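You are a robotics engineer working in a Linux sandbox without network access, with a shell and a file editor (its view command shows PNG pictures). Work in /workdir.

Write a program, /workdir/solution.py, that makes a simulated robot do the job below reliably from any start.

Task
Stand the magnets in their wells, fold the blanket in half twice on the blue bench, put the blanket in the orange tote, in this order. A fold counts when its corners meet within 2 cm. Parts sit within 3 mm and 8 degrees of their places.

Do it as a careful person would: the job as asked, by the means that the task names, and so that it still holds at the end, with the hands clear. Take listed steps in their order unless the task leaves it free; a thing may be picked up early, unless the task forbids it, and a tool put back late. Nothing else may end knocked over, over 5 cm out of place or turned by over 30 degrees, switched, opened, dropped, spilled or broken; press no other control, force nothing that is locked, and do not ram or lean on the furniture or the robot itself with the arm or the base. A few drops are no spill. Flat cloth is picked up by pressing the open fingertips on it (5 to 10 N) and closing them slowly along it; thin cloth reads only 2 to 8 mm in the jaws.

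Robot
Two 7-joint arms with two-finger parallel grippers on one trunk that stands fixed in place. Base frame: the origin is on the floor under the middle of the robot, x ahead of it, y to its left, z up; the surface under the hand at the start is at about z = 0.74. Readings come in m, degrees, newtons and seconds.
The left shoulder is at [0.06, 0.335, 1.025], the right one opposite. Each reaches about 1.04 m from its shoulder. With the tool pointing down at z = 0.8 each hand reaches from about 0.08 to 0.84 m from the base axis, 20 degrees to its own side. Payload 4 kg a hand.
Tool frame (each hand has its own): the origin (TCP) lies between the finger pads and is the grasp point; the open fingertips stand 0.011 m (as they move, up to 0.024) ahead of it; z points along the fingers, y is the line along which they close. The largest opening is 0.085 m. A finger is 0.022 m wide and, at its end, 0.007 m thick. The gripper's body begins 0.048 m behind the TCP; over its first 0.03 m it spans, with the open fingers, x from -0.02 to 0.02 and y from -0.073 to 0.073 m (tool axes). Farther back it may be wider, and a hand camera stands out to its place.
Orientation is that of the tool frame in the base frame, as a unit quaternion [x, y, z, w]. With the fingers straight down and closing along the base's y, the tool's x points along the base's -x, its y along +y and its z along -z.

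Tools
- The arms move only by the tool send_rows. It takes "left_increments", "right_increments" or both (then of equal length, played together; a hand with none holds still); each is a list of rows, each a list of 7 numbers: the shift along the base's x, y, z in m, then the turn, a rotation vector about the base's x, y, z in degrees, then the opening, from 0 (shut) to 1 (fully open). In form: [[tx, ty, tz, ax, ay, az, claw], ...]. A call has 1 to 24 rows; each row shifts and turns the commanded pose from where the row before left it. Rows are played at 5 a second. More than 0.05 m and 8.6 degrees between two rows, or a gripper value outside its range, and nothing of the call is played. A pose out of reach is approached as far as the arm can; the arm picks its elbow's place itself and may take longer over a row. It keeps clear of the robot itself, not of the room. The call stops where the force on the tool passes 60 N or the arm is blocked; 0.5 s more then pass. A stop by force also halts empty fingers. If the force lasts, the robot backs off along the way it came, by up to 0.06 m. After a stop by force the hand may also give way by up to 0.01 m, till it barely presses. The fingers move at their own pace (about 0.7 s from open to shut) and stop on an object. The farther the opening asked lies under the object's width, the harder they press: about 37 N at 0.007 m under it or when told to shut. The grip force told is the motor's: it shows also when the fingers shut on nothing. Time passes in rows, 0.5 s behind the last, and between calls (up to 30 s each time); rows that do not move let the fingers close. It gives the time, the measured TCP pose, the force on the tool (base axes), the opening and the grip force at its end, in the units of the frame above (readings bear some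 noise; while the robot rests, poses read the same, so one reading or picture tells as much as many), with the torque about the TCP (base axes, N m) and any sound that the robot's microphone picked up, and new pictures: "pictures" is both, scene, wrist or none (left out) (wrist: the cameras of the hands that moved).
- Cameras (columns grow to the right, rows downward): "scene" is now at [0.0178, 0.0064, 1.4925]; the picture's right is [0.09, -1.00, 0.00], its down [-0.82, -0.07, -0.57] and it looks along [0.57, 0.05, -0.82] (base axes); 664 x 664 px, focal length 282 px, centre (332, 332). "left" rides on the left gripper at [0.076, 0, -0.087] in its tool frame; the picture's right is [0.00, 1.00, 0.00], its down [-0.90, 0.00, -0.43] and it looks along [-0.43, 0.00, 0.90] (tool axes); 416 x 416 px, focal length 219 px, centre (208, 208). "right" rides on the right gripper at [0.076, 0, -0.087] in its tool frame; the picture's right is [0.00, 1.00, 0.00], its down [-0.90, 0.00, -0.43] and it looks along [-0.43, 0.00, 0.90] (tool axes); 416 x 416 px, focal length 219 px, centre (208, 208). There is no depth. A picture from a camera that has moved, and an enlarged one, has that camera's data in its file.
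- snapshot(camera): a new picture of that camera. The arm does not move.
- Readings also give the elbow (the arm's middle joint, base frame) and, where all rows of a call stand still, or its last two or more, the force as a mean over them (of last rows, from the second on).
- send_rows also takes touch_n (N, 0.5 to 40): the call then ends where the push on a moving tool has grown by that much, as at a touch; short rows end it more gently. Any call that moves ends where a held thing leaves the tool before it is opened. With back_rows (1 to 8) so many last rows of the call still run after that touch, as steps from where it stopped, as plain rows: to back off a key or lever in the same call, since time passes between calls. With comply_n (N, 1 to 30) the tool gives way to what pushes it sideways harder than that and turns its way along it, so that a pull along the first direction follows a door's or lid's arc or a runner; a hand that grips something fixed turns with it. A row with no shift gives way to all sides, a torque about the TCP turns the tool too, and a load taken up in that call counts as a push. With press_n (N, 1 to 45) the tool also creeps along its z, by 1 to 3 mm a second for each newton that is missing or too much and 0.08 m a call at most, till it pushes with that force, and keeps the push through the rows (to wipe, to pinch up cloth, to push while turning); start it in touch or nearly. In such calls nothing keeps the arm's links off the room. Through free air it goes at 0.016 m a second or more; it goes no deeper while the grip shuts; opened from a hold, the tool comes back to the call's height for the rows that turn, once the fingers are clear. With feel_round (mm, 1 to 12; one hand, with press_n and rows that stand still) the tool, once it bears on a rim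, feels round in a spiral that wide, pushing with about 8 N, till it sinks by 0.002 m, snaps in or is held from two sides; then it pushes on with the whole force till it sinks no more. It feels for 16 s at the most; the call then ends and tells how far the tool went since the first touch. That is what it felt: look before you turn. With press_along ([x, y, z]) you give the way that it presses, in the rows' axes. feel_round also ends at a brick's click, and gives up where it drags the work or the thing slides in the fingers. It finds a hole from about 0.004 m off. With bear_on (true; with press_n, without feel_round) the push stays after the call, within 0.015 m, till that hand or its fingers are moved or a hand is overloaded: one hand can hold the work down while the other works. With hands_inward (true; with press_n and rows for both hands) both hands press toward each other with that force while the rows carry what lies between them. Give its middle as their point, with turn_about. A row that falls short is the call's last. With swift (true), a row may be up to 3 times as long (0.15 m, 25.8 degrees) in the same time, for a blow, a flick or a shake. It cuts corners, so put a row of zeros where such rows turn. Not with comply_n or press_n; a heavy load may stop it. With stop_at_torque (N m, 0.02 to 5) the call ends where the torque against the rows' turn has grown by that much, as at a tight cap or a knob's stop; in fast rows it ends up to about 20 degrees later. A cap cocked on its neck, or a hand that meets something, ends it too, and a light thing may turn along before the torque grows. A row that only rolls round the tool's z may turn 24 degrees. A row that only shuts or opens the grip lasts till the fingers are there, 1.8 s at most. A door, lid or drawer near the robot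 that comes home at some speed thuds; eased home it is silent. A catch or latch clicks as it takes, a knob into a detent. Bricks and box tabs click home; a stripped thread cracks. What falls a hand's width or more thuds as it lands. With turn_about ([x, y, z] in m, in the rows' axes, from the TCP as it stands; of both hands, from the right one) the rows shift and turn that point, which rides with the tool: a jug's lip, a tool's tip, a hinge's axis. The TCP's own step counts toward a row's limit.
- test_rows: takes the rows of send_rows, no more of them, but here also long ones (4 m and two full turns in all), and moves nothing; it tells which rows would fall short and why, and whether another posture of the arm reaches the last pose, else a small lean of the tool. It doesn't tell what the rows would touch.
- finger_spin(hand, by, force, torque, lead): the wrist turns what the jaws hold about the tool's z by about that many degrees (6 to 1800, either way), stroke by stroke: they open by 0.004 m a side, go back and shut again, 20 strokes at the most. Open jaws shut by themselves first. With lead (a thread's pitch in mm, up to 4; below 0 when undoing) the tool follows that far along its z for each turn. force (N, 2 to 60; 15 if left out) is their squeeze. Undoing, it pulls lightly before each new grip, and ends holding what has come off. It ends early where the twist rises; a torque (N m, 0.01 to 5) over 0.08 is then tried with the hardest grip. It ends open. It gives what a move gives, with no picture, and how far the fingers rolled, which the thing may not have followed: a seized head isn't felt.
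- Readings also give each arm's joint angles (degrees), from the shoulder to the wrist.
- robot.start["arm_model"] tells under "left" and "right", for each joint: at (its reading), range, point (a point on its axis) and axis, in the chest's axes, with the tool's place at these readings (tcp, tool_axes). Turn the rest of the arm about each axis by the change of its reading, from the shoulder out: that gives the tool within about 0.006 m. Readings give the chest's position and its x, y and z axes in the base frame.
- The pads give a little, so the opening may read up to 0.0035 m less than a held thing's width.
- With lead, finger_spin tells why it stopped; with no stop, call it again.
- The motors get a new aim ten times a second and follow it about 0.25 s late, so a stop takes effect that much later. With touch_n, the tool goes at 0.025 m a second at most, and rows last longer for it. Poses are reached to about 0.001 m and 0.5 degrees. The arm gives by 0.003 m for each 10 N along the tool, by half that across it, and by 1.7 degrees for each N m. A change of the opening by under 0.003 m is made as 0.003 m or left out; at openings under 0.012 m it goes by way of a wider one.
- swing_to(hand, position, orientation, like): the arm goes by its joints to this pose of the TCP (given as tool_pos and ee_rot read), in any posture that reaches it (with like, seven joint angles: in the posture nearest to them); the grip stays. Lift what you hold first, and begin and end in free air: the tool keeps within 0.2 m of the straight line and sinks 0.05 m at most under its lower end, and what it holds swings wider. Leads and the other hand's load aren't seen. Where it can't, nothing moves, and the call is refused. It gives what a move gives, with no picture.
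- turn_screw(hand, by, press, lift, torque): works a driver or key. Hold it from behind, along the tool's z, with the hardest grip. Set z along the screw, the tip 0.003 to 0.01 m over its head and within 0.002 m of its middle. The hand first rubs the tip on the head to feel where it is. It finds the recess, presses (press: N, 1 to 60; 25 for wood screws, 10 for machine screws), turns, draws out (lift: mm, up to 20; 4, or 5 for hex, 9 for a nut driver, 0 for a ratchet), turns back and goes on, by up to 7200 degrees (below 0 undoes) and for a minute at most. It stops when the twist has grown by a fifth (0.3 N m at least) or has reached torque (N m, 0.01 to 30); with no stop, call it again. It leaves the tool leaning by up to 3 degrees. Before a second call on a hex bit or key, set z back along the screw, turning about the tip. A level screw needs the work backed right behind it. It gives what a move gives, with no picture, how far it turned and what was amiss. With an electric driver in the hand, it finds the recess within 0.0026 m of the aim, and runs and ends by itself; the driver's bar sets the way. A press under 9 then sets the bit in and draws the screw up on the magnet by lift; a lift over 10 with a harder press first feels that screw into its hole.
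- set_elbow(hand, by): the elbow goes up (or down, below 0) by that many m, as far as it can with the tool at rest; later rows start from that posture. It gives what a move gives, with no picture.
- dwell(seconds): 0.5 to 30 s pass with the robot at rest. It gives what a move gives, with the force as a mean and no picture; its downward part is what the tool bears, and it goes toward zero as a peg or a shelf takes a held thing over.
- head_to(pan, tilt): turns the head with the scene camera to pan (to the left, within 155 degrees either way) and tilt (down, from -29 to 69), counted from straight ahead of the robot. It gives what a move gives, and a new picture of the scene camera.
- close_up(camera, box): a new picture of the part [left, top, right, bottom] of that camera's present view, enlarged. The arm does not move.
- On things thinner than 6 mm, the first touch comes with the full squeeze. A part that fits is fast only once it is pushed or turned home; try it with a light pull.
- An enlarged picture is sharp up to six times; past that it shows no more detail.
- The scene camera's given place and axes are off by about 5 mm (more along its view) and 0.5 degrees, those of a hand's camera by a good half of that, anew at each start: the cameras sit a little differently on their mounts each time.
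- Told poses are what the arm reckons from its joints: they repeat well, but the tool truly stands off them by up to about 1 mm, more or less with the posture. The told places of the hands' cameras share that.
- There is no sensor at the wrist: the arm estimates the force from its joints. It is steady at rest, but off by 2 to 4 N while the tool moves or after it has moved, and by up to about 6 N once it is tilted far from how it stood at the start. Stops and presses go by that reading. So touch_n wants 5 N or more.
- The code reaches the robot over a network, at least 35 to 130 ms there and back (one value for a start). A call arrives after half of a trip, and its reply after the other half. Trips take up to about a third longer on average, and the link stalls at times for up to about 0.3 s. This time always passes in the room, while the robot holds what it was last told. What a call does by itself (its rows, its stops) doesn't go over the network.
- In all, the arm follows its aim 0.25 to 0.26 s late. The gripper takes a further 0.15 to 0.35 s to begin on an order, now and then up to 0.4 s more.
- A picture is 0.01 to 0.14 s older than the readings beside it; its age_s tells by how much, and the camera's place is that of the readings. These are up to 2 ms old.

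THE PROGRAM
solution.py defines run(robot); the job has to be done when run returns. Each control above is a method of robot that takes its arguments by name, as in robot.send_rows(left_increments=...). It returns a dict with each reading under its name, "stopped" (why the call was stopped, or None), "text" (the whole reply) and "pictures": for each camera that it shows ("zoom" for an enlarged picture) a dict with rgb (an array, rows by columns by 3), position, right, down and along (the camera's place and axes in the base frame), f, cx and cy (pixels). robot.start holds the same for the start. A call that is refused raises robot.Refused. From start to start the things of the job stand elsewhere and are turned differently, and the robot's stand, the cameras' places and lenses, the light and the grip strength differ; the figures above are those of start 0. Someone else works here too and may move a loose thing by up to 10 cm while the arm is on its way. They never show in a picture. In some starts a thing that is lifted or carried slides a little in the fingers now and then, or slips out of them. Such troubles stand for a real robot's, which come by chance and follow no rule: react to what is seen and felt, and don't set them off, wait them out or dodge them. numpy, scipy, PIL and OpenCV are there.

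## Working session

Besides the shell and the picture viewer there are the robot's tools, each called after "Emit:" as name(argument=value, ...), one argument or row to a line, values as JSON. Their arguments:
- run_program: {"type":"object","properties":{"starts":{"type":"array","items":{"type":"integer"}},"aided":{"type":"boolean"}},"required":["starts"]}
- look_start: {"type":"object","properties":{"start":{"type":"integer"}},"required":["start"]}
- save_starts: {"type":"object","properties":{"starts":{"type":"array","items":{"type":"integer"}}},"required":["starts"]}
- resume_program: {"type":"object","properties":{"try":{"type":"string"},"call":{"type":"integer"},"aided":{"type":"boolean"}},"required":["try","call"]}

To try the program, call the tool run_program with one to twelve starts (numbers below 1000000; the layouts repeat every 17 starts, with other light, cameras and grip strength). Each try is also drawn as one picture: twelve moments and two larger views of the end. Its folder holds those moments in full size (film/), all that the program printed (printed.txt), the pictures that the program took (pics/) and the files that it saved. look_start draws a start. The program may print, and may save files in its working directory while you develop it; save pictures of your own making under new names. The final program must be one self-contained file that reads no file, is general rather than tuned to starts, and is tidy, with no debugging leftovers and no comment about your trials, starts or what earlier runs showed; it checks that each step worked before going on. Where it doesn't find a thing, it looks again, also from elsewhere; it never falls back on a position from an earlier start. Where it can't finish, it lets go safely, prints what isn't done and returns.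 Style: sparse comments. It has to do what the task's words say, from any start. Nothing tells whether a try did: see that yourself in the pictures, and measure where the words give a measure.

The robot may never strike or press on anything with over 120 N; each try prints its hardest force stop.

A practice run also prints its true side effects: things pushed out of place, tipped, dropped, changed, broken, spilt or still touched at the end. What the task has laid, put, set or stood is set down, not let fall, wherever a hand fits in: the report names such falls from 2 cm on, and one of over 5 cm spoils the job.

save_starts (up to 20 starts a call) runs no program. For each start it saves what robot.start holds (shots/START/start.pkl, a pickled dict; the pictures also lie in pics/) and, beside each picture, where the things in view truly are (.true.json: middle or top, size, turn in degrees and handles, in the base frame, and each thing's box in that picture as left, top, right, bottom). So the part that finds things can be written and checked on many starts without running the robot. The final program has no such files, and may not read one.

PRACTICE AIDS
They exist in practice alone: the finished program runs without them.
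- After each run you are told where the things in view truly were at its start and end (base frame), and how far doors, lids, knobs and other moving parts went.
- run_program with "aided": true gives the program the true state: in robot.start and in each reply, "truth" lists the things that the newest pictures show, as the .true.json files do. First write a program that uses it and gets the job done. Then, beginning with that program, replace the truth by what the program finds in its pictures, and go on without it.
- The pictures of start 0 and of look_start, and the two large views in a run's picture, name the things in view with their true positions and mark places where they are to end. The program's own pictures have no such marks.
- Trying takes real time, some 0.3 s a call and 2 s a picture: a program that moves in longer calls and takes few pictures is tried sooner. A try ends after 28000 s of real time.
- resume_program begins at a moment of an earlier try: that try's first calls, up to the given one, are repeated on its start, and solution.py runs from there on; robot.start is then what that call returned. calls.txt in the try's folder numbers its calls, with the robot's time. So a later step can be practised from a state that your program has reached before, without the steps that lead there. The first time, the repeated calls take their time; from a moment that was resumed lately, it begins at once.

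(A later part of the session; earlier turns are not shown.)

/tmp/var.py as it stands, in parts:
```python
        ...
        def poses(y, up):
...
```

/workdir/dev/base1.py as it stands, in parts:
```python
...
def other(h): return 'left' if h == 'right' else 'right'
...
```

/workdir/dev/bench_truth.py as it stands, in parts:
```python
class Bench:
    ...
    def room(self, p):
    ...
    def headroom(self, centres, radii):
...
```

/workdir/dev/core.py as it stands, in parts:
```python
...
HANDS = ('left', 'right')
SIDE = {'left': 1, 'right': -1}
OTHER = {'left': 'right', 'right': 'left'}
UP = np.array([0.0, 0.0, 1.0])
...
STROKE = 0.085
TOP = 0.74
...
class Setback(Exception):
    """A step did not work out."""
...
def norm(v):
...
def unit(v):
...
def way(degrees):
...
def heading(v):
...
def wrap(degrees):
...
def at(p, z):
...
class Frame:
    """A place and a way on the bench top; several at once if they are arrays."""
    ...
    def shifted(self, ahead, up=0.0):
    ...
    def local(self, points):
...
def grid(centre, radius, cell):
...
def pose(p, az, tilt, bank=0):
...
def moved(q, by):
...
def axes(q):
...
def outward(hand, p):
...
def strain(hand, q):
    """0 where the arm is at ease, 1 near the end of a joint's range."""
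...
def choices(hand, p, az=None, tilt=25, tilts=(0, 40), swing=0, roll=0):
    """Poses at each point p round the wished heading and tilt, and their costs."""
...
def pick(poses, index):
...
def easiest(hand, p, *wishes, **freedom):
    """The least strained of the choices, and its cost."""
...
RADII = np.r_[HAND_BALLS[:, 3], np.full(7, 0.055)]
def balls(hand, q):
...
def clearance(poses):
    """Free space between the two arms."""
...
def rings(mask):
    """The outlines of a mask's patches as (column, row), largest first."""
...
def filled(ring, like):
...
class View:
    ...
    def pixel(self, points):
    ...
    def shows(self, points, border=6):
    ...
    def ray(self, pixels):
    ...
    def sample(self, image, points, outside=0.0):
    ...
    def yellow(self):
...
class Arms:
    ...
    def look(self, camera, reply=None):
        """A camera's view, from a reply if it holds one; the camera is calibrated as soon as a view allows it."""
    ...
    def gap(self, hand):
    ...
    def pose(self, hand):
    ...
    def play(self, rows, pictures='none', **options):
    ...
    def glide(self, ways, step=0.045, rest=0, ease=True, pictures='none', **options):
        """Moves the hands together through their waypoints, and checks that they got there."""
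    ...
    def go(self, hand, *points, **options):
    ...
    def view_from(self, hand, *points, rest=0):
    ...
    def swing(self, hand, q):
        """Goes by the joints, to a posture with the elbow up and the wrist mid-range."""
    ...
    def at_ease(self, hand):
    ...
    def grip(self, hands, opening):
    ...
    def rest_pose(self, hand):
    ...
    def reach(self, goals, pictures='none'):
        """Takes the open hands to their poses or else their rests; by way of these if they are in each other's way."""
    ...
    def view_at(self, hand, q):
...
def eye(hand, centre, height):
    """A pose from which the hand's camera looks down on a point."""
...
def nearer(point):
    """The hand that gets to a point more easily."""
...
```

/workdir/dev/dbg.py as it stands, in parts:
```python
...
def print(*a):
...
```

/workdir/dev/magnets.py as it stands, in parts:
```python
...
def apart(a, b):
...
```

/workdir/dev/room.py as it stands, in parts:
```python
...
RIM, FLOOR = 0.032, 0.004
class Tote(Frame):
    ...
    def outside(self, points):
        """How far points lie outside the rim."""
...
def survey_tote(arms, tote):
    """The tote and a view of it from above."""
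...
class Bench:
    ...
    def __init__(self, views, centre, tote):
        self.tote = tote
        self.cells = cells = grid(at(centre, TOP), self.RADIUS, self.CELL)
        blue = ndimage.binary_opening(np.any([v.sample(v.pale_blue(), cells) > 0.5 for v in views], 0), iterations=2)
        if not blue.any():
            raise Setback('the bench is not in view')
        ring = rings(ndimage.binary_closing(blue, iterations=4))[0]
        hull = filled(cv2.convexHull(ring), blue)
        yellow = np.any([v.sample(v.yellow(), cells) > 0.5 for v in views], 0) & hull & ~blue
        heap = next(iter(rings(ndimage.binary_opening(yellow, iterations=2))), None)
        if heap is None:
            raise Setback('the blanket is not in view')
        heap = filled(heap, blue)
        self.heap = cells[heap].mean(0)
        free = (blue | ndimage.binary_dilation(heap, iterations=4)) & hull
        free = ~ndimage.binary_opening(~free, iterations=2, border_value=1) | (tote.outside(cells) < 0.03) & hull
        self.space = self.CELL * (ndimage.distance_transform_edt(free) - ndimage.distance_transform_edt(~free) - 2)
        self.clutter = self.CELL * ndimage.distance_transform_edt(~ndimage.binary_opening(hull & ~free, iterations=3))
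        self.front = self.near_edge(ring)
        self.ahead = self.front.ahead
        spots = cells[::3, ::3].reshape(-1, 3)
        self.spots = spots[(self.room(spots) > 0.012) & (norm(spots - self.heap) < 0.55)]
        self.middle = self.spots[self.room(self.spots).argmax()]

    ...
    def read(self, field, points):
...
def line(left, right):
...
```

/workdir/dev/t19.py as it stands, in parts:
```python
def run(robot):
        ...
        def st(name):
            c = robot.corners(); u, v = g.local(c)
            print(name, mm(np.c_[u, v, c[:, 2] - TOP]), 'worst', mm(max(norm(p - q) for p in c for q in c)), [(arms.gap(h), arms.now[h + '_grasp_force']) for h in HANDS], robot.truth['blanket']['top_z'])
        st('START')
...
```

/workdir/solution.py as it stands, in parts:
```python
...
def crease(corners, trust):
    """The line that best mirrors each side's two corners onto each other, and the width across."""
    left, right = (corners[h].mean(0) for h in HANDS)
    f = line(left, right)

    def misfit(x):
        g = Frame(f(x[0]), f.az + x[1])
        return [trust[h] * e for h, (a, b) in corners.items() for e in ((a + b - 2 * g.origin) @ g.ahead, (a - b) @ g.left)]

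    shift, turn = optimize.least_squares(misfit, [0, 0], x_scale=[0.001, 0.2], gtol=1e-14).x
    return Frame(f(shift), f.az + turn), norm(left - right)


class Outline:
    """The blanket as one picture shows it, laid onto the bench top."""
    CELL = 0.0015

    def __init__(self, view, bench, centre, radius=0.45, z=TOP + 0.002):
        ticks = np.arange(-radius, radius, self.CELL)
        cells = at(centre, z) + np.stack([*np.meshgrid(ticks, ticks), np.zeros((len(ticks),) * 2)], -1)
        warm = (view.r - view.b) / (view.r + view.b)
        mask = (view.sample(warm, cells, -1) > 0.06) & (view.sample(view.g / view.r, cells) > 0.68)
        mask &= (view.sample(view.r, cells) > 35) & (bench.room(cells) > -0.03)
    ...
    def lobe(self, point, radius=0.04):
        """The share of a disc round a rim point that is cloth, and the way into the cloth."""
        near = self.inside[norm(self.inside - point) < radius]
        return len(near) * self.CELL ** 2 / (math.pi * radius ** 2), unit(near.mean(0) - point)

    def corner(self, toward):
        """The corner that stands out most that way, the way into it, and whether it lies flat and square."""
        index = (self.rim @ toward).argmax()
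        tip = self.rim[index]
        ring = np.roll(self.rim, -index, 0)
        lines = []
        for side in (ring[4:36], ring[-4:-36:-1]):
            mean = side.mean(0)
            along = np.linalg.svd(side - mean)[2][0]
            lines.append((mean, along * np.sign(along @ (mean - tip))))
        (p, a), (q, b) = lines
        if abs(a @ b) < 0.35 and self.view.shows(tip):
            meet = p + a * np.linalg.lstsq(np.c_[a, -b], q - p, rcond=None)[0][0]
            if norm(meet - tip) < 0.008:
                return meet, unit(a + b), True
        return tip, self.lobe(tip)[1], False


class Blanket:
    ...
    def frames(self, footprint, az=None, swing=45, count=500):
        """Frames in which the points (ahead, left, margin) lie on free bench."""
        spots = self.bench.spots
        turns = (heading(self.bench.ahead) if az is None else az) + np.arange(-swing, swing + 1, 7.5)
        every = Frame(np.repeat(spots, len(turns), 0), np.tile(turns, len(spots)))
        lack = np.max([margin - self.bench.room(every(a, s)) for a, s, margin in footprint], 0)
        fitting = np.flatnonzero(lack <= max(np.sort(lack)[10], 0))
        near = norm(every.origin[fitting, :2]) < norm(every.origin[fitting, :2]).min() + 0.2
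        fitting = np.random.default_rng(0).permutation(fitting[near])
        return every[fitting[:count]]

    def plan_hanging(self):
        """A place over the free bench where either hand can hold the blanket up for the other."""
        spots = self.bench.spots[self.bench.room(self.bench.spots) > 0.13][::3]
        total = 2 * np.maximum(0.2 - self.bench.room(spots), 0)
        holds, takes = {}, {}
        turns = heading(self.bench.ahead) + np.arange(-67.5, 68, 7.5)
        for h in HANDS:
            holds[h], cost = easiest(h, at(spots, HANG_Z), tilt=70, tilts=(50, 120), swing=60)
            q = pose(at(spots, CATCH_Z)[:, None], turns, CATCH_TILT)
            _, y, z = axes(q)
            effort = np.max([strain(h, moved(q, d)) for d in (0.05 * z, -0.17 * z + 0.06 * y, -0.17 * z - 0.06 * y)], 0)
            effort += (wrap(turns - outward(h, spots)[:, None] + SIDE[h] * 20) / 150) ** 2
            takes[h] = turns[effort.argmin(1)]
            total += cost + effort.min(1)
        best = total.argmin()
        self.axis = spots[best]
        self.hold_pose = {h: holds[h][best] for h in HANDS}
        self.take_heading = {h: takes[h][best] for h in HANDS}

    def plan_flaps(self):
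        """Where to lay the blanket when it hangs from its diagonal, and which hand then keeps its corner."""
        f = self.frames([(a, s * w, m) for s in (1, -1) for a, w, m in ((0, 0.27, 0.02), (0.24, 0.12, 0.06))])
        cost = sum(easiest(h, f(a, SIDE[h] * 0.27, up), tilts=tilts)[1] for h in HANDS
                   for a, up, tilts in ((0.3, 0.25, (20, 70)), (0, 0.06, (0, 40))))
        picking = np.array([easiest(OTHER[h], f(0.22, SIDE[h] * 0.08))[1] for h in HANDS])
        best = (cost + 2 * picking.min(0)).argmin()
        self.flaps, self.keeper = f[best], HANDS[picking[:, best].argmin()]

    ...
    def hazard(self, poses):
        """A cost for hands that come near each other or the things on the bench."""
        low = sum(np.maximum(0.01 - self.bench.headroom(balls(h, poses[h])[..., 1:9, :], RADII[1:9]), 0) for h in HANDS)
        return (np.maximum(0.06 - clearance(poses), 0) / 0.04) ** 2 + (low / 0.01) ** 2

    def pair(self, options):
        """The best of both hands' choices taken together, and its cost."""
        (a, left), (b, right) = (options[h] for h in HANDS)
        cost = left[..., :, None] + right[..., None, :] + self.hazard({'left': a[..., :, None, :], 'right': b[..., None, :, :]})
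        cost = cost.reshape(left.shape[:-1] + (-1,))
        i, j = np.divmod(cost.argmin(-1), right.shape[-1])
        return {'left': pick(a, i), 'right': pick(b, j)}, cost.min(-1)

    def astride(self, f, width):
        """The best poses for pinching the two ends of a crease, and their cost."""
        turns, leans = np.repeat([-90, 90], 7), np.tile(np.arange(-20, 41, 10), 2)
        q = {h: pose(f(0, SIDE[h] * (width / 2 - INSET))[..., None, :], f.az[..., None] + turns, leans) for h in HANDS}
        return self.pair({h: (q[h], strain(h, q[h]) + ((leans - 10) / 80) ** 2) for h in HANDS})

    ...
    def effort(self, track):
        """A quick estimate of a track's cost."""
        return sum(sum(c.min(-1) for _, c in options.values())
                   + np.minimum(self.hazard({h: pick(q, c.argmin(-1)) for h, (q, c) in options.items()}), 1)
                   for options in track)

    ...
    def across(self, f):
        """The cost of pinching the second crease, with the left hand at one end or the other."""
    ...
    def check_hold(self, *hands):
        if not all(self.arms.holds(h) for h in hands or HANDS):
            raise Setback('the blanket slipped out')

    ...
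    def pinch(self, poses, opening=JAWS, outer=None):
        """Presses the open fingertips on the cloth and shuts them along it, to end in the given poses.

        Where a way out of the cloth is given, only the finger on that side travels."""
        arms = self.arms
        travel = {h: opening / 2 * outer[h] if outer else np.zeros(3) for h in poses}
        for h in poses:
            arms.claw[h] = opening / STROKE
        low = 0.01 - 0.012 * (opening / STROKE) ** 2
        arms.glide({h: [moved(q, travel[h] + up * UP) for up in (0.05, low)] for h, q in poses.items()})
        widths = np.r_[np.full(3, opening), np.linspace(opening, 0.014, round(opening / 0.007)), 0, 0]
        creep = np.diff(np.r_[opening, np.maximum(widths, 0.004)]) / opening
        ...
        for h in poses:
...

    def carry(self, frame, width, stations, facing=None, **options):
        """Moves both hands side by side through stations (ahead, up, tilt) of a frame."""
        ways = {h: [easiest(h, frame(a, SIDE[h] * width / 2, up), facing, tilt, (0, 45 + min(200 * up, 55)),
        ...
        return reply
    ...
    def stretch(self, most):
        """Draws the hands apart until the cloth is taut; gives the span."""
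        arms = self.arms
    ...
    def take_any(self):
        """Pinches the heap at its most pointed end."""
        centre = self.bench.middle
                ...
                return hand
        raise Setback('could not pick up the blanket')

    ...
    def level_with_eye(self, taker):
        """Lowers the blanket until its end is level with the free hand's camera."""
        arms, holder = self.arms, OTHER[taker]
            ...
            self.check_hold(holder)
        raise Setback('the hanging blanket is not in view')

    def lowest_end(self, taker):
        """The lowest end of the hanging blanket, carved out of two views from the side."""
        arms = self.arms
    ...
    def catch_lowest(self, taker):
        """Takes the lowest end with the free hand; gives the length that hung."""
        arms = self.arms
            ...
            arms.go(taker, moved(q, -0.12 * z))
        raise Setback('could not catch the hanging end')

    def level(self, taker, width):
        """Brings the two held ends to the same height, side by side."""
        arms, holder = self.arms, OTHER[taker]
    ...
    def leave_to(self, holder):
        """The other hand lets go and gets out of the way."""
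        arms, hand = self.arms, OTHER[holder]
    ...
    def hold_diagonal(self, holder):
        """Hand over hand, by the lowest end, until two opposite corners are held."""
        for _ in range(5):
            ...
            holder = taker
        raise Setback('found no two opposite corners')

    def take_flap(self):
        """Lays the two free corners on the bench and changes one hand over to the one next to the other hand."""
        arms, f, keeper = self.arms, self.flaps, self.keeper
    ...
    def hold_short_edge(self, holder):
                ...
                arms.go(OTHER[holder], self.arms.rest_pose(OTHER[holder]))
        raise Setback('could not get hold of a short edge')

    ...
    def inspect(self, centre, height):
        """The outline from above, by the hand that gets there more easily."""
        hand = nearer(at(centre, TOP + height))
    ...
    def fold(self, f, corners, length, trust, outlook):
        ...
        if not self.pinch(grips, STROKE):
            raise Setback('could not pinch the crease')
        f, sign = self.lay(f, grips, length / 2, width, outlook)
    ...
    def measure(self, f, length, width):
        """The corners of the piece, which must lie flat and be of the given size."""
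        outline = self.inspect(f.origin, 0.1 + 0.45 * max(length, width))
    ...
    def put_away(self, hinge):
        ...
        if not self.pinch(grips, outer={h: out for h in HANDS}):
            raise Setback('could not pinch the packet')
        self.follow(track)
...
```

```bash
cd /workdir && cp dev/cloth.py dev/cloth_v5.py && cat > dev/cloth.py <<'EOF'


# ---------------------------------------------------------------- the blanket: shapes

SHORT, LONG = 0.355, 0.475
DIAGONAL = math.hypot(SHORT, LONG)
HANG_Z, CATCH_Z, CATCH_TILT = 1.52, 0.985, 95
JAWS, INSET, GATHER, BITE = 0.058, 0.026, 0.025, 0.04


def trail(f, sign, length, taken, clear=0.025, last=0.012):
    """Stations that draw a hanging piece out flat round a frame's origin; `taken` of its length is in the fingers."""
    hang = length - taken
    path = ((-0.07, hang + clear), (0.07, hang - 0.055), (hang - 0.035, last + 0.028), (hang, last))
    return [f.shifted(sign * (a - length / 2), up) for a, up in path]


def haul(edge, hang):
    """Stations that lower a hanging piece before the bench's edge and draw it up over that."""
    return [edge.shifted(a, up) for a, up in ((-0.04, hang + 0.04), (-0.04, 0.04), (0.02, 0.03), (hang + 0.03, 0.015))]


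def crease(corners, trust=(1, 1)):
    """The line that best mirrors each side's two corners onto each other, and the width across."""
    left, right = corners.mean(1)
    f = line(left, right)

    def misfit(x):
        g = Frame(f(x[0]), f.az + x[1])
        return [t * e for t, (a, b) in zip(trust, corners) for e in ((a + b - 2 * g.origin) @ g.ahead, (a - b) @ g.left)]

    shift, turn = optimize.least_squares(misfit, [0, 0], x_scale=[0.001, 0.2], gtol=1e-14).x
    return Frame(f(shift), f.az + turn), norm(left - right)


def crossing(f, g):
    """Where the crosswise axes of two frames meet."""
    return f(0, g.local(f.origin)[0] / -(f.left @ g.ahead))


class Outline:
    """The blanket as one picture shows it, laid onto the bench top."""
    CELL = 0.0015

    def __init__(self, view, bench, centre, radius=0.45, z=TOP + 0.002):
        cells = grid(at(centre, z), radius, self.CELL)
        warm, green = view.sample((view.r - view.b) / (view.r + view.b), cells), view.sample(view.g / view.r, cells, 1)
        cloth = (warm > 0.06) & (green > 0.68) & (view.sample(view.r, cells) > 35) & (bench.read(bench.space, cells) > -0.03)
        ring = next(iter(rings(ndimage.binary_opening(cloth, np.ones((3, 3))))), None)
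        if ring is None or cv2.contourArea(ring) * self.CELL ** 2 < 0.001:
            raise Setback('the blanket is not in view')
        self.view = view
        self.inside = at(cells[filled(ring, cloth)], TOP)
        self.rim = at(cells[ring[:, 1], ring[:, 0]], TOP)
        backdrop = ndimage.binary_dilation((warm < -0.04) | (green < 0.62), np.ones((3, 3)), 4)
        self.clear = self.rim[backdrop[ring[:, 1], ring[:, 0]]]
        self.centre = self.inside.mean(0)

    def lobe(self, point, radius=0.04):
        """The share of a disc round a rim point that is cloth, and the way into the cloth."""
        near = self.inside[norm(self.inside - point) < radius]
        return len(near) * self.CELL ** 2 / (math.pi * radius ** 2), unit(near.mean(0) - point)

    def corner(self, toward):
        """The corner that stands out most that way, the way into it, and whether it lies flat and square."""
        index = (self.rim @ toward).argmax()
        tip = self.rim[index]
        ring = np.roll(self.rim, -index, 0)
        a, b = line(ring[35], ring[4]), line(ring[-35], ring[-4])
        if abs(a.left @ b.left) < 0.35 and self.view.shows(tip) and norm(crossing(a, b) - tip) < 0.008:
            return crossing(a, b), unit(a.left + b.left), True
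        return tip, self.lobe(tip)[1], False

    def edge(self, f, offsets, reach=0.04):
        """The straight edge near a frame's crosswise axis between two offsets, and how far the rim strays from it."""
        ahead, left = f.local(self.clear)
        near = (abs(ahead) < reach) & (left > min(offsets)) & (left < max(offsets))
        if near.sum() * self.CELL < 0.03:
            raise Setback('an edge of the blanket is not where it should be')
        fit = optimize.least_squares(lambda x: x[0] + x[1] * left[near] - ahead[near], [np.median(ahead[near]), 0],
                                     x_scale=[0.001, 0.01], loss='soft_l1', f_scale=0.001, gtol=1e-14)
        return Frame(f(fit.x[0]), f.az - math.degrees(fit.x[1])), np.percentile(abs(fit.fun), 90)

    def corners(self, az):
        """Where the four edges meet, by side (left, right) and end (ahead, behind), and how ragged the edges are."""
        centre, _, turn = cv2.minAreaRect(self.rim[:, :2].astype(np.float32))
        edges = []
        for quarter in (0, 180, 90, -90):
            f = Frame(np.r_[centre, TOP], az + wrap(4 * (turn - az)) / 4 + quarter)
            ahead, left = f.local(self.rim)
            edges.append(self.edge(f.shifted(ahead.max()), 0.75 * np.array([left.min(), left.max()])))
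        frames, strays = zip(*edges)
        return np.array([[crossing(side, end) for end in frames[:2]] for side in frames[2:]]), np.array(strays)


# ---------------------------------------------------------------- the blanket: where to work

class Layout:
    """Chooses places and hand poses that both arms reach with ease."""

    def __init__(self, bench):
        self.bench = bench
        self.plan_hanging()
        self.plan_flaps()
        self.plan_sheet()

    def frames(self, footprint, count=500):
        """Frames in which the points (ahead, left, margin) lie on free bench."""
        spots = self.bench.spots
        turns = self.bench.front.az + np.arange(-45, 46, 7.5)
        every = Frame(np.repeat(spots, len(turns), 0), np.tile(turns, len(spots)))
        lack = np.max([margin - self.bench.room(every(a, s)) for a, s, margin in footprint], 0)
        fitting = np.flatnonzero(lack <= max(np.sort(lack)[10], 0))
        near = norm(every.origin[fitting, :2]) < norm(every.origin[fitting, :2]).min() + 0.2
        return every[np.random.default_rng(0).permutation(fitting[near])[:count]]

    def plan_hanging(self):
        """A place over the free bench where either hand can hold the blanket up for the other."""
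        spots = self.bench.spots[self.bench.room(self.bench.spots) > 0.13][::3]
        total = 2 * np.maximum(0.2 - self.bench.room(spots), 0)
        holds, takes = {}, {}
        turns = self.bench.front.az + np.arange(-67.5, 68, 7.5)
        for h in HANDS:
            holds[h], cost = easiest(h, at(spots, HANG_Z), tilt=70, tilts=(50, 120), swing=60)
            q = pose(at(spots, CATCH_Z)[:, None], turns, CATCH_TILT)
            _, y, z = axes(q)
            effort = np.max([strain(h, moved(q, d)) for d in (0.05 * z, -0.17 * z + 0.06 * y, -0.17 * z - 0.06 * y)], 0)
            effort += (wrap(turns - outward(h, spots)[:, None] + SIDE[h] * 20) / 150) ** 2
            takes[h] = turns[effort.argmin(1)]
            total += cost + effort.min(1)
        best = total.argmin()
        self.axis = spots[best]
        self.hold_pose = {h: holds[h][best] for h in HANDS}
        self.take_heading = {h: takes[h][best] for h in HANDS}

    def plan_flaps(self):
        """Where to lay the blanket when it hangs from its diagonal, and which hand then keeps its corner."""
        f = self.frames([(a, s * w, m) for s in (1, -1) for a, w, m in ((0, 0.27, 0.02), (0.24, 0.12, 0.06))])
        cost = sum(easiest(h, f(a, SIDE[h] * 0.27, up), tilts=tilts)[1] for h in HANDS
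                   for a, up, tilts in ((0.3, 0.25, (20, 70)), (0, 0.06, (0, 40))))
        picking = np.array([easiest(OTHER[h], f(0.22, SIDE[h] * 0.08))[1] for h in HANDS])
        best = (cost + 2 * picking.min(0)).argmin()
        self.flaps, self.keeper = f[best], HANDS[picking[:, best].argmin()]

    def plan_sheet(self):
        """Where to draw the blanket out flat, toward the robot."""
        f = self.frames([(a * LONG / 2, s * SHORT / 2, 0.02) for s in (1, -1) for a in (1, -1)], 300)
        cost = self.effort(self.spreading(f, SHORT - 0.06)) + 2 * self.astride(f, SHORT)[1]
        self.sheet = f[(cost + abs(f.az - self.bench.front.az) / 200).argmin()]

    def hazard(self, poses):
        """A cost for hands that come near each other or the things on the bench."""
        low = sum(np.maximum(0.01 - self.bench.headroom(balls(h, poses[h])[..., 1:9, :], RADII[1:9]), 0) for h in HANDS)
        return (np.maximum(0.06 - clearance(poses), 0) / 0.04) ** 2 + (low / 0.01) ** 2

    def pair(self, options):
        """The best of both hands' choices taken together, and its cost."""
        (a, left), (b, right) = (options[h] for h in HANDS)
        cost = left[..., :, None] + right[..., None, :] + self.hazard({'left': a[..., :, None, :], 'right': b[..., None, :, :]})
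        cost = cost.reshape(left.shape[:-1] + (-1,))
        i, j = np.divmod(cost.argmin(-1), right.shape[-1])
        return {'left': pick(a, i), 'right': pick(b, j)}, cost.min(-1)

    def effort(self, track):
        """A quick estimate of a track's cost."""
        return sum(sum(c.min(-1) for _, c in options.values())
                   + np.minimum(self.hazard({h: pick(q, c.argmin(-1)) for h, (q, c) in options.items()}), 1)
                   for options in track)

    def astride(self, f, width):
        """The best poses for pinching the two ends of a crease, and their cost."""
        turns, leans = np.repeat([-90, 90], 7), np.tile(np.arange(-20, 41, 10), 2)
        q = {h: pose(f(0, SIDE[h] * (width / 2 - INSET))[..., None, :], f.az[..., None] + turns, leans) for h in HANDS}
        return self.pair({h: (q[h], strain(h, q[h]) + ((leans - 10) / 80) ** 2) for h in HANDS})

    def spreading(self, f, width):
        """Both hands' choices on the way that lays the blanket down by a short edge."""
        for g in trail(f, -1, LONG, 0.035, last=0.025):
            up = g.origin[..., 2].max() - TOP
            yield {h: choices(h, g(0, SIDE[h] * width / 2), g.az, 40 + 30 * up, (0, 55 + 90 * up), 45) for h in HANDS}

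    def track(self, start, grips, stations):
        """Both hands' choices on the way that lifts a pinched line and takes it through the stations."""
        width = norm(grips['left'][:3] - grips['right'][:3])
        first = stations[0]
        lift = [Frame(at(start.origin + s * (first.origin - start.origin), TOP + r * (first.origin[..., 2] - TOP + 0.02)),
                      start.az + s * wrap(first.az - start.az)) for s, r in ((0.05, 0.5), (0.2, 1), (0.6, 1))]
        for g in lift + stations:
            up = g.origin[..., 2].max() - TOP
            options = {h: choices(h, g(0, SIDE[h] * width / 2), q[3] + g.az - start.az, q[4], (-20, 40 + 100 * up),
                                  roll=45 if up < 0.035 else 60) for h, q in grips.items()}
            yield {h: (q, cost + ((q[..., 4] - grips[h][4]) / 50) ** 2) for h, (q, cost) in options.items()}

    def plan_haul(self, start, grips):
        """Where along the bench's edge to draw up the blanket for its first fold."""
        edge, hang = self.bench.edge(SHORT / 2 + 0.02), LONG / 2 - GATHER
        piece = edge.shifted(0.03 + LONG / 4)
        cost = self.effort(self.track(start, grips, haul(edge, hang))) + norm(piece.origin - start.origin)
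        cost += 2 * np.min([self.astride(Frame(piece.origin, piece.az + turn), LONG / 2)[1] for turn in (90, -90)], 0)
        return piece[cost.argmin()], haul(edge[cost.argmin()], hang)

    def into_tote(self, place, start, sign, length):
        """Stations that lay the packet across the tote."""
        f = Frame(place.origin, place.az + math.copysign(90, wrap(start.az - place.az)))
        return trail(f.shifted(sign * 0.006, FLOOR), sign, length, BITE, clear=0.05)

    def plan_packing(self, piece, place):
        """Which hand takes which end of the second crease, and which way they draw the packet."""
        plans = []
        for turn, sign in itertools.product((90, -90), (1, -1)):
            f = Frame(piece.origin, piece.az + turn)
            grips, cost = self.astride(f, LONG / 2)
            ways = trail(f, sign, SHORT / 2, GATHER), self.into_tote(place, f, sign, SHORT / 2)
            plans.append((2 * cost + sum(self.effort(self.track(f, grips, stations)) for stations in ways), turn, sign))
        print('packing', [(round(float(c), 1), t, s) for c, t, s in plans])
        return min(plans)[1:]


# ---------------------------------------------------------------- the blanket: handling

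class Blanket:
    def __init__(self, arms, bench, bed):
        self.arms, self.bench, self.layout = arms, bench, Layout(bench)
        self.bed = bed
        self.whereabouts = bench.heap

    def place(self):
        """The middle of the tote's large compartment."""
        return self.bench.tote.shifted(self.bed)

    def check_hold(self, *hands):
        if not all(self.arms.holds(h) for h in hands or HANDS):
            raise Setback('the blanket slipped out')

    def pinch(self, poses, opening=JAWS, outer=None):
        """Presses the open fingertips on the cloth and shuts them along it, to end in the given poses.

        Where a way out of the cloth is given, only the finger on that side travels."""
        arms = self.arms
        travel = np.zeros(3) if outer is None else opening / 2 * outer
        for h in poses:
            arms.claw[h] = opening / STROKE
        low = 0.01 - 0.012 * (opening / STROKE) ** 2
        arms.glide({h: [moved(q, travel + up * UP) for up in (0.05, low)] for h, q in poses.items()})
        widths = np.r_[np.full(3, opening), np.linspace(opening, 0.012, round(opening / 0.007)), 0.012]
        creep = np.diff(np.r_[opening, widths]) / (opening - 0.012)
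        rows = np.c_[creep[:, None] * travel, np.zeros((len(widths), 3)), widths / STROKE]
        arms.play({h: rows for h in poses}, press_n=8, press_along=[0, 0, -1])
        arms.grip(poses, 0)
        for _ in range(3):
            slack = [h for h in poses if arms.now[h + '_grasp_force'] < 15]
            if slack:
                arms.grip(slack, 0.012)
                arms.grip(slack, 0)
        arms.play({h: [[0, 0, 0.012, 0, 0, 0, 0]] * 2 + [[0] * 7] for h in poses})
        print('pinch', [(arms.gap(h), arms.now[h + '_grasp_force']) for h in poses])
        return all(arms.holds(h) for h in poses)

    def carry(self, frame, width, stations, **options):
        """Moves both hands side by side through stations (ahead, up, tilt) of a frame."""
        ways = {h: [easiest(h, frame(a, SIDE[h] * width / 2, up), None, tilt, (0, 45 + min(200 * up, 55)))[0]
                    for a, up, tilt in stations] for h in HANDS}
        self.arms.glide(ways, **options)
        self.check_hold()

    def follow(self, track):
        """Brings the hanging piece to rest at the first of four last stations, and lays it down through the others."""
        track = [self.layout.pair(options)[0] for options in track]
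        for part, step, rest in ((track[:-3], 0.04, 3), (track[-3:], 0.028, 0)):
            self.arms.glide({h: [p[h] for p in part] for h in HANDS}, step=step, rest=rest)
            print('follow', [self.arms.gap(h) for h in HANDS])
            self.check_hold()

    def sweep_off(self, ahead, opening=0.026):
        """Opens the fingers and brushes the gathered cloth down ahead of them."""
        arms = self.arms
        arms.grip(HANDS, opening)
        steps = (0.008 * UP, 0.008 * UP + ahead, 0.08 * UP + ahead)
        arms.glide({h: [moved(arms.pose(h), d) for d in steps] for h in HANDS}, step=0.02)

    def span(self):
        return norm(self.arms.tip('left') - self.arms.tip('right'))

    def stretch(self, most):
        """Draws the hands apart until the cloth is taut; gives the span."""
        arms = self.arms
        between = arms.tip('left') - arms.tip('right')
        more = max(most - norm(between), 0.004) / 2 * unit(between)
        arms.glide({h: [moved(arms.pose(h), SIDE[h] * more)] for h in HANDS}, step=0.01, ease=False, touch_n=7)
        print('stretch', self.span())
        self.check_hold()
        return self.span()

    def put_down(self):
        """Sets whatever is held down on the free bench, and opens the hands."""
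        arms = self.arms
        tips = {h: arms.tip(h) for h in HANDS if arms.holds(h)}
        try:
            if tips:
                middle = np.mean(list(tips.values()), 0)
                self.whereabouts = self.layout.axis
                for spot, up in ((middle, 0.45), (self.whereabouts, 0.45), (self.whereabouts, 0.06)):
                    arms.glide({h: [easiest(h, at(p - middle + spot, TOP + up), tilts=(0, 40 + 130 * up))[0]]
                                for h, p in tips.items()})
        finally:
            arms.grip(HANDS, max(JAWS, *map(arms.gap, HANDS)))
            arms.rise(*HANDS)

    # From the heap to a short edge

    def take_any(self):
        """Pinches the heap at its most pointed end."""
        for attempt in range(4):
            outline = self.inspect(self.whereabouts, 0.33)
            self.whereabouts = outline.centre
            rim = outline.rim[::8]
            lobes = [outline.lobe(p) for p in rim]
            spots = rim + (0.03 + 0.012 * attempt) * np.array([inward for _, inward in lobes])
            hand = nearer(outline.centre)
            q, cost = easiest(hand, spots, swing=30)
            cost += 3 * np.array([share for share, _ in lobes]) - 2 * norm(rim - outline.centre)
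            cost += (self.bench.read(self.bench.space, q) < 0.04) + 3 * (abs(self.bench.tote.outside(q)) < 0.05)
            self.arms.reach({hand: moved(q[cost.argmin()], 0.12 * UP)})
            if self.pinch({hand: q[cost.argmin()]}, JAWS + 0.008 * attempt):
                return hand
        raise Setback('could not pick up the blanket')

    def hoist(self, hand):
        arms = self.arms
        over = easiest(hand, at(arms.tip(hand), max(arms.tip(hand)[2], 1.2)), tilt=55, tilts=(0, 90))[0]
        arms.go(hand, over, self.layout.hold_pose[hand])
        self.whereabouts = self.layout.axis
        self.check_hold(hand)

    def hanging_mask(self, view):
        labels, _ = ndimage.label(view.yellow())
        x = view.pixel(at(self.layout.axis, view.place[2] + 0.1))[0]
        strip = labels[:6, max(int(x) - 110, 0):int(x) + 110]
        counts = np.bincount(strip.ravel(), minlength=2)[1:]
        return ndimage.binary_dilation(np.isin(labels, 1 + np.flatnonzero(counts > 12)))

    def level_with_eye(self, taker):
        """Lowers the blanket until its end is level with the free hand's camera."""
        arms, holder = self.arms, OTHER[taker]
        for _ in range(5):
            view = arms.look(taker)
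            rows, columns = np.nonzero(self.hanging_mask(view))
            rise = 0.14
            if len(rows) > 50:
                rays = view.ray(np.c_[columns, rows])
                rise = (rays[:, 2] / norm(rays[:, :2])).min() * norm((self.layout.axis - view.place)[:2])
            if abs(rise) < 0.012:
                return view
            arms.go(holder, moved(arms.pose(holder), -rise * UP), rest=2)
            self.check_hold(holder)
        raise Setback('the hanging blanket is not in view')

    def lowest_end(self, taker):
        """The lowest end of the hanging blanket, carved out of two views from the side."""
        arms, axis = self.arms, self.layout.axis
        front = pose(at(axis, CATCH_Z), self.layout.take_heading[taker], CATCH_TILT)
        _, y, z = axes(front)
        first, second = (moved(front, -0.17 * z + SIDE[taker] * s * y) for s in (-0.06, 0.06))
        (arms.go if norm(arms.tip(taker) - first[:3]) < 0.2 else arms.swing)(taker, first)
        views = [self.level_with_eye(taker), arms.view_from(taker, second)]
        ticks = np.arange(-0.13, 0.131, 0.004)
        levels = views[0].place[2] + np.arange(-0.03, 0.06, 0.003)
        cells = at(axis, 0) + np.stack(np.meshgrid(ticks, ticks, levels), -1).reshape(-1, 3)
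        for view in views:
            cells = cells[view.sample(self.hanging_mask(view), cells) > 0.5]
        if len(cells) < 30:
            raise Setback('the hanging blanket is not in view')
        low = np.sort(cells[:, 2])[2]
        end = cells[cells[:, 2] < low + 0.005].mean(0)
        for rise in (0.01, 0.02):
            layer = cells[(abs(cells[:, 2] - low - rise) < 0.004) & (norm((cells - end)[:, :2]) < 0.03)]
            end = layer.mean(0) if len(layer) else end
        return at(end, low)

    def catch_lowest(self, taker):
        """Takes the lowest end with the free hand; gives the length that hung."""
        arms = self.arms
        for attempt in range(3):
            end = self.lowest_end(taker)
            print('end', end)
            q = pose(end + (0.022 + 0.008 * attempt) * UP, self.layout.take_heading[taker], CATCH_TILT)
            z = axes(q)[2]
            arms.go(taker, moved(q, -0.08 * z), moved(q, (0.025 + 0.012 * attempt) * z), step=0.03)
            arms.grip([taker], 0)
            if arms.holds(taker):
                return arms.tip(OTHER[taker])[2] - end[2]
            arms.grip([taker], STROKE)
            arms.go(taker, moved(q, -0.12 * z))
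        raise Setback('could not catch the hanging end')

    def level(self, taker, width):
        """Brings the two held ends to the same height, side by side."""
        arms, holder = self.arms, OTHER[taker]
        f = Frame(self.layout.axis, self.bench.front.az + np.arange(-45.0, 46, 15))
        cost = sum(easiest(h, f(0, SIDE[h] * width / 2, 0.5), None, 55, (0, 90))[1] for h in HANDS)
        f = Frame(f.origin, f.az[(cost + ((f.az - self.layout.flaps.az) / 100) ** 2).argmin()])
        near = {h: easiest(h, f(0, SIDE[h] * min(width / 2, 0.14), 0.5), None, 55, (0, 90))[0] for h in HANDS}
        arms.go(holder, near[holder])
        arms.swing(taker, near[taker])
        if not arms.at_ease(holder):
            arms.swing(holder, near[holder])
        self.carry(f, width, [(0, 0.5, 55)])

    def leave_to(self, holder):
        """The other hand lets go and gets out of the way."""
        arms, hand = self.arms, OTHER[holder]
        arms.grip([hand], STROKE)
        q = arms.pose(hand)
        arms.go(hand, moved(q, -0.05 * axes(q)[2]), moved(q, -0.05 * axes(q)[2] + 0.08 * way(q[3] + SIDE[hand] * 90)))

    def hold_diagonal(self, holder):
        """Hand over hand, by the lowest end, until two opposite corners are held."""
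        for _ in range(5):
            taker = OTHER[holder]
            self.hoist(holder)
            length = self.catch_lowest(taker)
            print('length', length)
            likely = length > DIAGONAL - 0.155
            self.level(taker, length - 0.02 if likely else min(length - 0.06, 0.34))
            if likely and self.stretch(DIAGONAL + 0.015) > DIAGONAL - 0.08:
                return
            self.leave_to(taker)
            holder = taker
        raise Setback('found no two opposite corners')

    def take_flap(self):
        """Lays the two free corners on the bench and changes one hand over to the one next to the other hand."""
        arms, f, keeper = self.arms, self.layout.flaps, self.layout.keeper
        picker, centre = OTHER[keeper], f(0.16, SIDE[keeper] * 0.02)
        self.carry(f, self.span() - 0.01, [(0.3, 0.27, 45), (0.27, 0.21, 40), (0.15, 0.15, 30), (0, 0.05, 25)], step=0.035)
        for _ in range(3):
            arms.grip([picker], STROKE)
            arms.rise(picker, z=0.9)
            if not arms.at_ease(picker):
                arms.swing(picker, arms.rest_pose(picker))
            outline = Outline(arms.view_from(picker, eye(picker, centre, 0.25)), self.bench, centre, 0.25)
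            tip, inward, square = outline.corner(way(f.az + SIDE[keeper] * 25))
            print('flap', tip, inward, square, apart(tip, arms.tip(keeper)))
            if not square or apart(tip, arms.tip(keeper)) > SHORT + 0.005:
                break
            if self.pinch({picker: easiest(picker, tip + 0.028 * inward, heading(-inward), 15, swing=15)[0]}, 0.05):
                return True
        return False

    def hold_short_edge(self, holder):
        arms = self.arms
        for _ in range(4):
            self.hold_diagonal(holder)
            holder = self.layout.keeper
            if self.take_flap():
                arms.glide({h: [moved(arms.pose(h), 0.12 * UP)] for h in HANDS})
                self.carry(self.layout.sheet, SHORT - 0.12, [(0, 0.53, 55)])
                if SHORT - 0.1 < self.stretch(SHORT + 0.015) < SHORT - 0.005:
                    return
                holder = OTHER[holder]
                self.leave_to(holder)
            else:
                arms.claw[OTHER[holder]] = 1.0
                arms.go(OTHER[holder], arms.rest_pose(OTHER[holder]))
        raise Setback('could not get hold of a short edge')

    # Folding

    def inspect(self, centre, height, z=TOP + 0.002):
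        """The outline from above, by the hand that gets there more easily."""
        hand = nearer(at(centre, TOP + height))
        view = self.arms.view_at(hand, eye(hand, centre - 0.05 * way(outward(hand, centre)), height))
        return Outline(view, self.bench, centre, z=z)

    def measure(self, f, length, width, z=TOP + 0.002):
        """The corners of the piece, which must lie flat and be of the given size."""
        self.whereabouts = f.origin
        corners, strays = self.inspect(f.origin, 0.1 + 0.45 * max(length, width), z).corners(f.az)
        lengths, widths = norm(corners[:, 0] - corners[:, 1]) - length, norm(corners[0] - corners[1]) - width
        print('size', 1000 * lengths, 1000 * widths, 1000 * strays, corners[..., :2].ravel())
        if max(abs(lengths).max(), abs(widths).max()) > 0.05:
            raise Setback('the blanket does not lie as it should')
        return corners

    def spread(self):
        """From a held short edge to a blanket that lies flat; gives its corners."""
        f = self.layout.sheet
        self.follow(self.layout.spreading(f, self.span() - 0.008))
        self.sweep_off(-0.02 * f.ahead, JAWS)
        corners = self.measure(f, LONG, SHORT)
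        corners[:, 1] = corners[:, 0] + LONG * unit(corners[:, 1] - corners[:, 0])
        return corners

    def hover(self, f, width, height):
        """Takes both hands over the ends of a line; gives the outlines that they see."""
        reply = self.arms.reach({h: moved(q, height * UP) for h, q in self.layout.astride(f, width)[0].items()}, 'wrist')
        return [Outline(self.arms.look(h, reply), self.bench, f.origin, 0.35) for h in HANDS]

    def refine(self, corners, ends):
        """The corners again, each side's as the hand over that side sees the given ends."""
        f, width = crease(corners)
        corners = corners.copy()
        for side, outline in enumerate(self.hover(f, width, 0.6 * norm(corners[0, 0] - corners[0, 1]) - 0.08)):
            inward = np.array([0.02, 0.11]) * (2 * side - 1)
            try:
                shifts = [outline.edge(Frame(corners[side, end], f.az), inward, 0.015)[0].origin - corners[side, end] for end in ends]
            except Setback:
                continue
            print('refine', side, [round(1000 * s @ f.ahead, 1) for s in shifts])
            corners[side] += shifts
        return corners

    def fold(self, f, width, opening, stations, ahead):
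        """Lifts the piece by a crease, so that the halves hang together, and lays it down again.

        The upper half takes the shorter way round the bend, so the crease is set off toward it."""
        f = Frame(f.origin - 0.0045 * ahead, f.az)
        grips = self.layout.astride(f, width)[0]
        if not self.pinch(grips, opening):
            raise Setback('could not pinch the crease')
        self.follow(self.layout.track(f, grips, stations))
        self.sweep_off(0.035 * unit(at(stations[-1].origin - stations[0].origin, 0)))

    def fold_twice(self, corners):
        """Gives the packet's corners, and at which end its hinge lies."""
        layout = self.layout
        f, width = crease(self.refine(corners, [0]))
        piece, stations = layout.plan_haul(f, layout.astride(f, width)[0])
        self.fold(f, width, 0.062, stations, f.ahead)
        turn, sign = layout.plan_packing(piece, self.place())
        corners = self.measure(Frame(piece.origin, piece.az + turn), SHORT, LONG / 2)
        f, width = crease(self.refine(corners, [0, 1]), (1, 0.4) if turn > 0 else (0.4, 1))
        self.fold(f, width, 0.05, trail(f, sign, SHORT / 2, GATHER), sign * f.ahead)
        return self.measure(f, SHORT / 2, LONG / 2), sign

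    def put_away(self, corners, sign):
        """Takes the packet by both ends of its hinge and lays it in the tote, the same side up."""
        self.bench.tote = survey_tote(self.arms, self.bench.tote)[0]
        hinge = corners[:, int(sign < 0)]
        start, width = line(*hinge).shifted(-sign * BITE), norm(hinge[0] - hinge[1])
        stations = self.layout.into_tote(self.place(), start, sign, SHORT / 2)
        grips = self.layout.astride(start, width)[0]
        self.arms.reach({h: moved(q, 0.06 * UP) for h, q in grips.items()})
        if not self.pinch(grips, outer=sign * start.ahead):
            raise Setback('could not pinch the packet')
        self.follow(self.layout.track(start, grips, stations))
        self.sweep_off(0.025 * sign * stations[0].ahead)
        return self.measure(Frame(self.place().origin, stations[0].az), SHORT / 2, LONG / 2, TOP + FLOOR + 0.002)
EOF
cat dev/chk_plan.py; cat dev/bench_truth.py
```

```text
import sys, json, time, pickle
src=''.join(open('/workdir/dev/'+f).read() for f in ('core.py','bench_truth.py','cloth.py'))
exec(src)
np.set_printoptions(precision=2,suppress=True,linewidth=200,legacy='1.25')
def show(tr):
    for h in HANDS: print('      ',h[0],' '.join('%.2f(%d,%d,%d)'%(norm(joints(h,p[h])[0]-SHOULDER[h]),wrap(p[h][3]-outward(h,joints(h,p[h])[0])),p[h][4],p[h][5]) for p in tr))
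    print('       clr',np.array([clearance(p) for p in tr]))
for s in map(int,sys.argv[1:] or [0,2,3,4,5,1,7,9,14,15]):
    T={t['name']:t for t in (lambda d: d if isinstance(d,list) else d['things'])(json.load(open(f'/workdir/shots/{s}/pics/000_scene.true.json')))}
    bench=Bench(T['tote']); t=time.time()
    print('=====',s)
    b=Blanket(None,bench)
    uv=lambda p: np.array([(p-bench.origin)@bench.ahead,(p-bench.origin)@bench.left])
    H=heading(bench.ahead)
    def lay(name,e,gr,L,W,out):
        f,sign,oe=b.plan_laying(e,gr,L,W,out)
        print('  ',name,uv(f.origin),f.az-H,sign,oe,'%.1fs'%(time.time()-t)); show([gr]+[b.pair(o)[0] for o in b.track(e,gr,f,sign,L,oe)])
        return f,sign
    e=b.stage.shifted(HEM)
    gr={h: easiest(h, e(0,SIDE[h]*(SHORT/2-BITE)), e.az, 20, (10, 40))[0] for h in HANDS}
    print('  stage',uv(b.stage.origin),b.stage.az-H)
    f,_=lay('sheet',e,gr,LONG,SHORT,lambda g: 2 * b.astride(g, SHORT)[1])
    g,sign=lay('fold1',f,b.astride(f,SHORT)[0],LONG/2,SHORT,lambda f: 2*b.across(f).min(0))
    turn=(90,-90)[b.across(g).argmin()]; hinge=-sign*turn//90
    k=Frame(g.origin,g.az+turn)
    g,sign=lay('fold2',k,b.astride(k,LONG/2)[0],SHORT/2,LONG/2,lambda g: 2 * b.astride(g, LONG / 2)[1])
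    gr,tr=b.put_away(Frame(g(sign*SHORT/4),g.az+90-90*sign)); show([gr]+[b.pair(o)[0] for o in tr])


class Bench:
    def __init__(self, tote):
        self.ahead = way(tote['yaw'] + 90.0); self.left = np.cross(UP, self.ahead); self.origin = at(tote['centre'], TOP)
        self.middle = self.origin + 0.42 * self.left
        u, v = np.meshgrid(np.arange(-0.2, 0.42, 0.015), np.arange(0.13, 0.7, 0.015))
        self.spots = self.origin + u.reshape(-1, 1) * self.ahead + v.reshape(-1, 1) * self.left

    def room(self, p):
        u, v = (p[..., :3] - self.origin) @ self.ahead, (p[..., :3] - self.origin) @ self.left
        return np.minimum.reduce([u + 0.21, 0.42 - u, v - 0.118, 0.71 - v])

    def headroom(self, centres, radii):
        v = (centres - self.origin) @ self.left
        u = (centres - self.origin) @ self.ahead
        inside = np.maximum(abs(v) - 0.112, abs(u - 0.0275) - 0.145) + 0.7 * radii < 0
        floor = TOP + np.where(v - 0.7 * radii < 0.118, np.where(inside, 0.008, 0.036), 0) + np.where(v + radii > 0.71, 0.13, 0)
        return (centres[..., 2] - radii - floor).min(-1)

    def edge(self, margin):
        v = np.arange(0.118 + margin, 0.71 - margin, 0.01)[:, None]
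        return Frame(self.origin - 0.21 * self.ahead + v * self.left, np.full(len(v), heading(self.ahead)))
```

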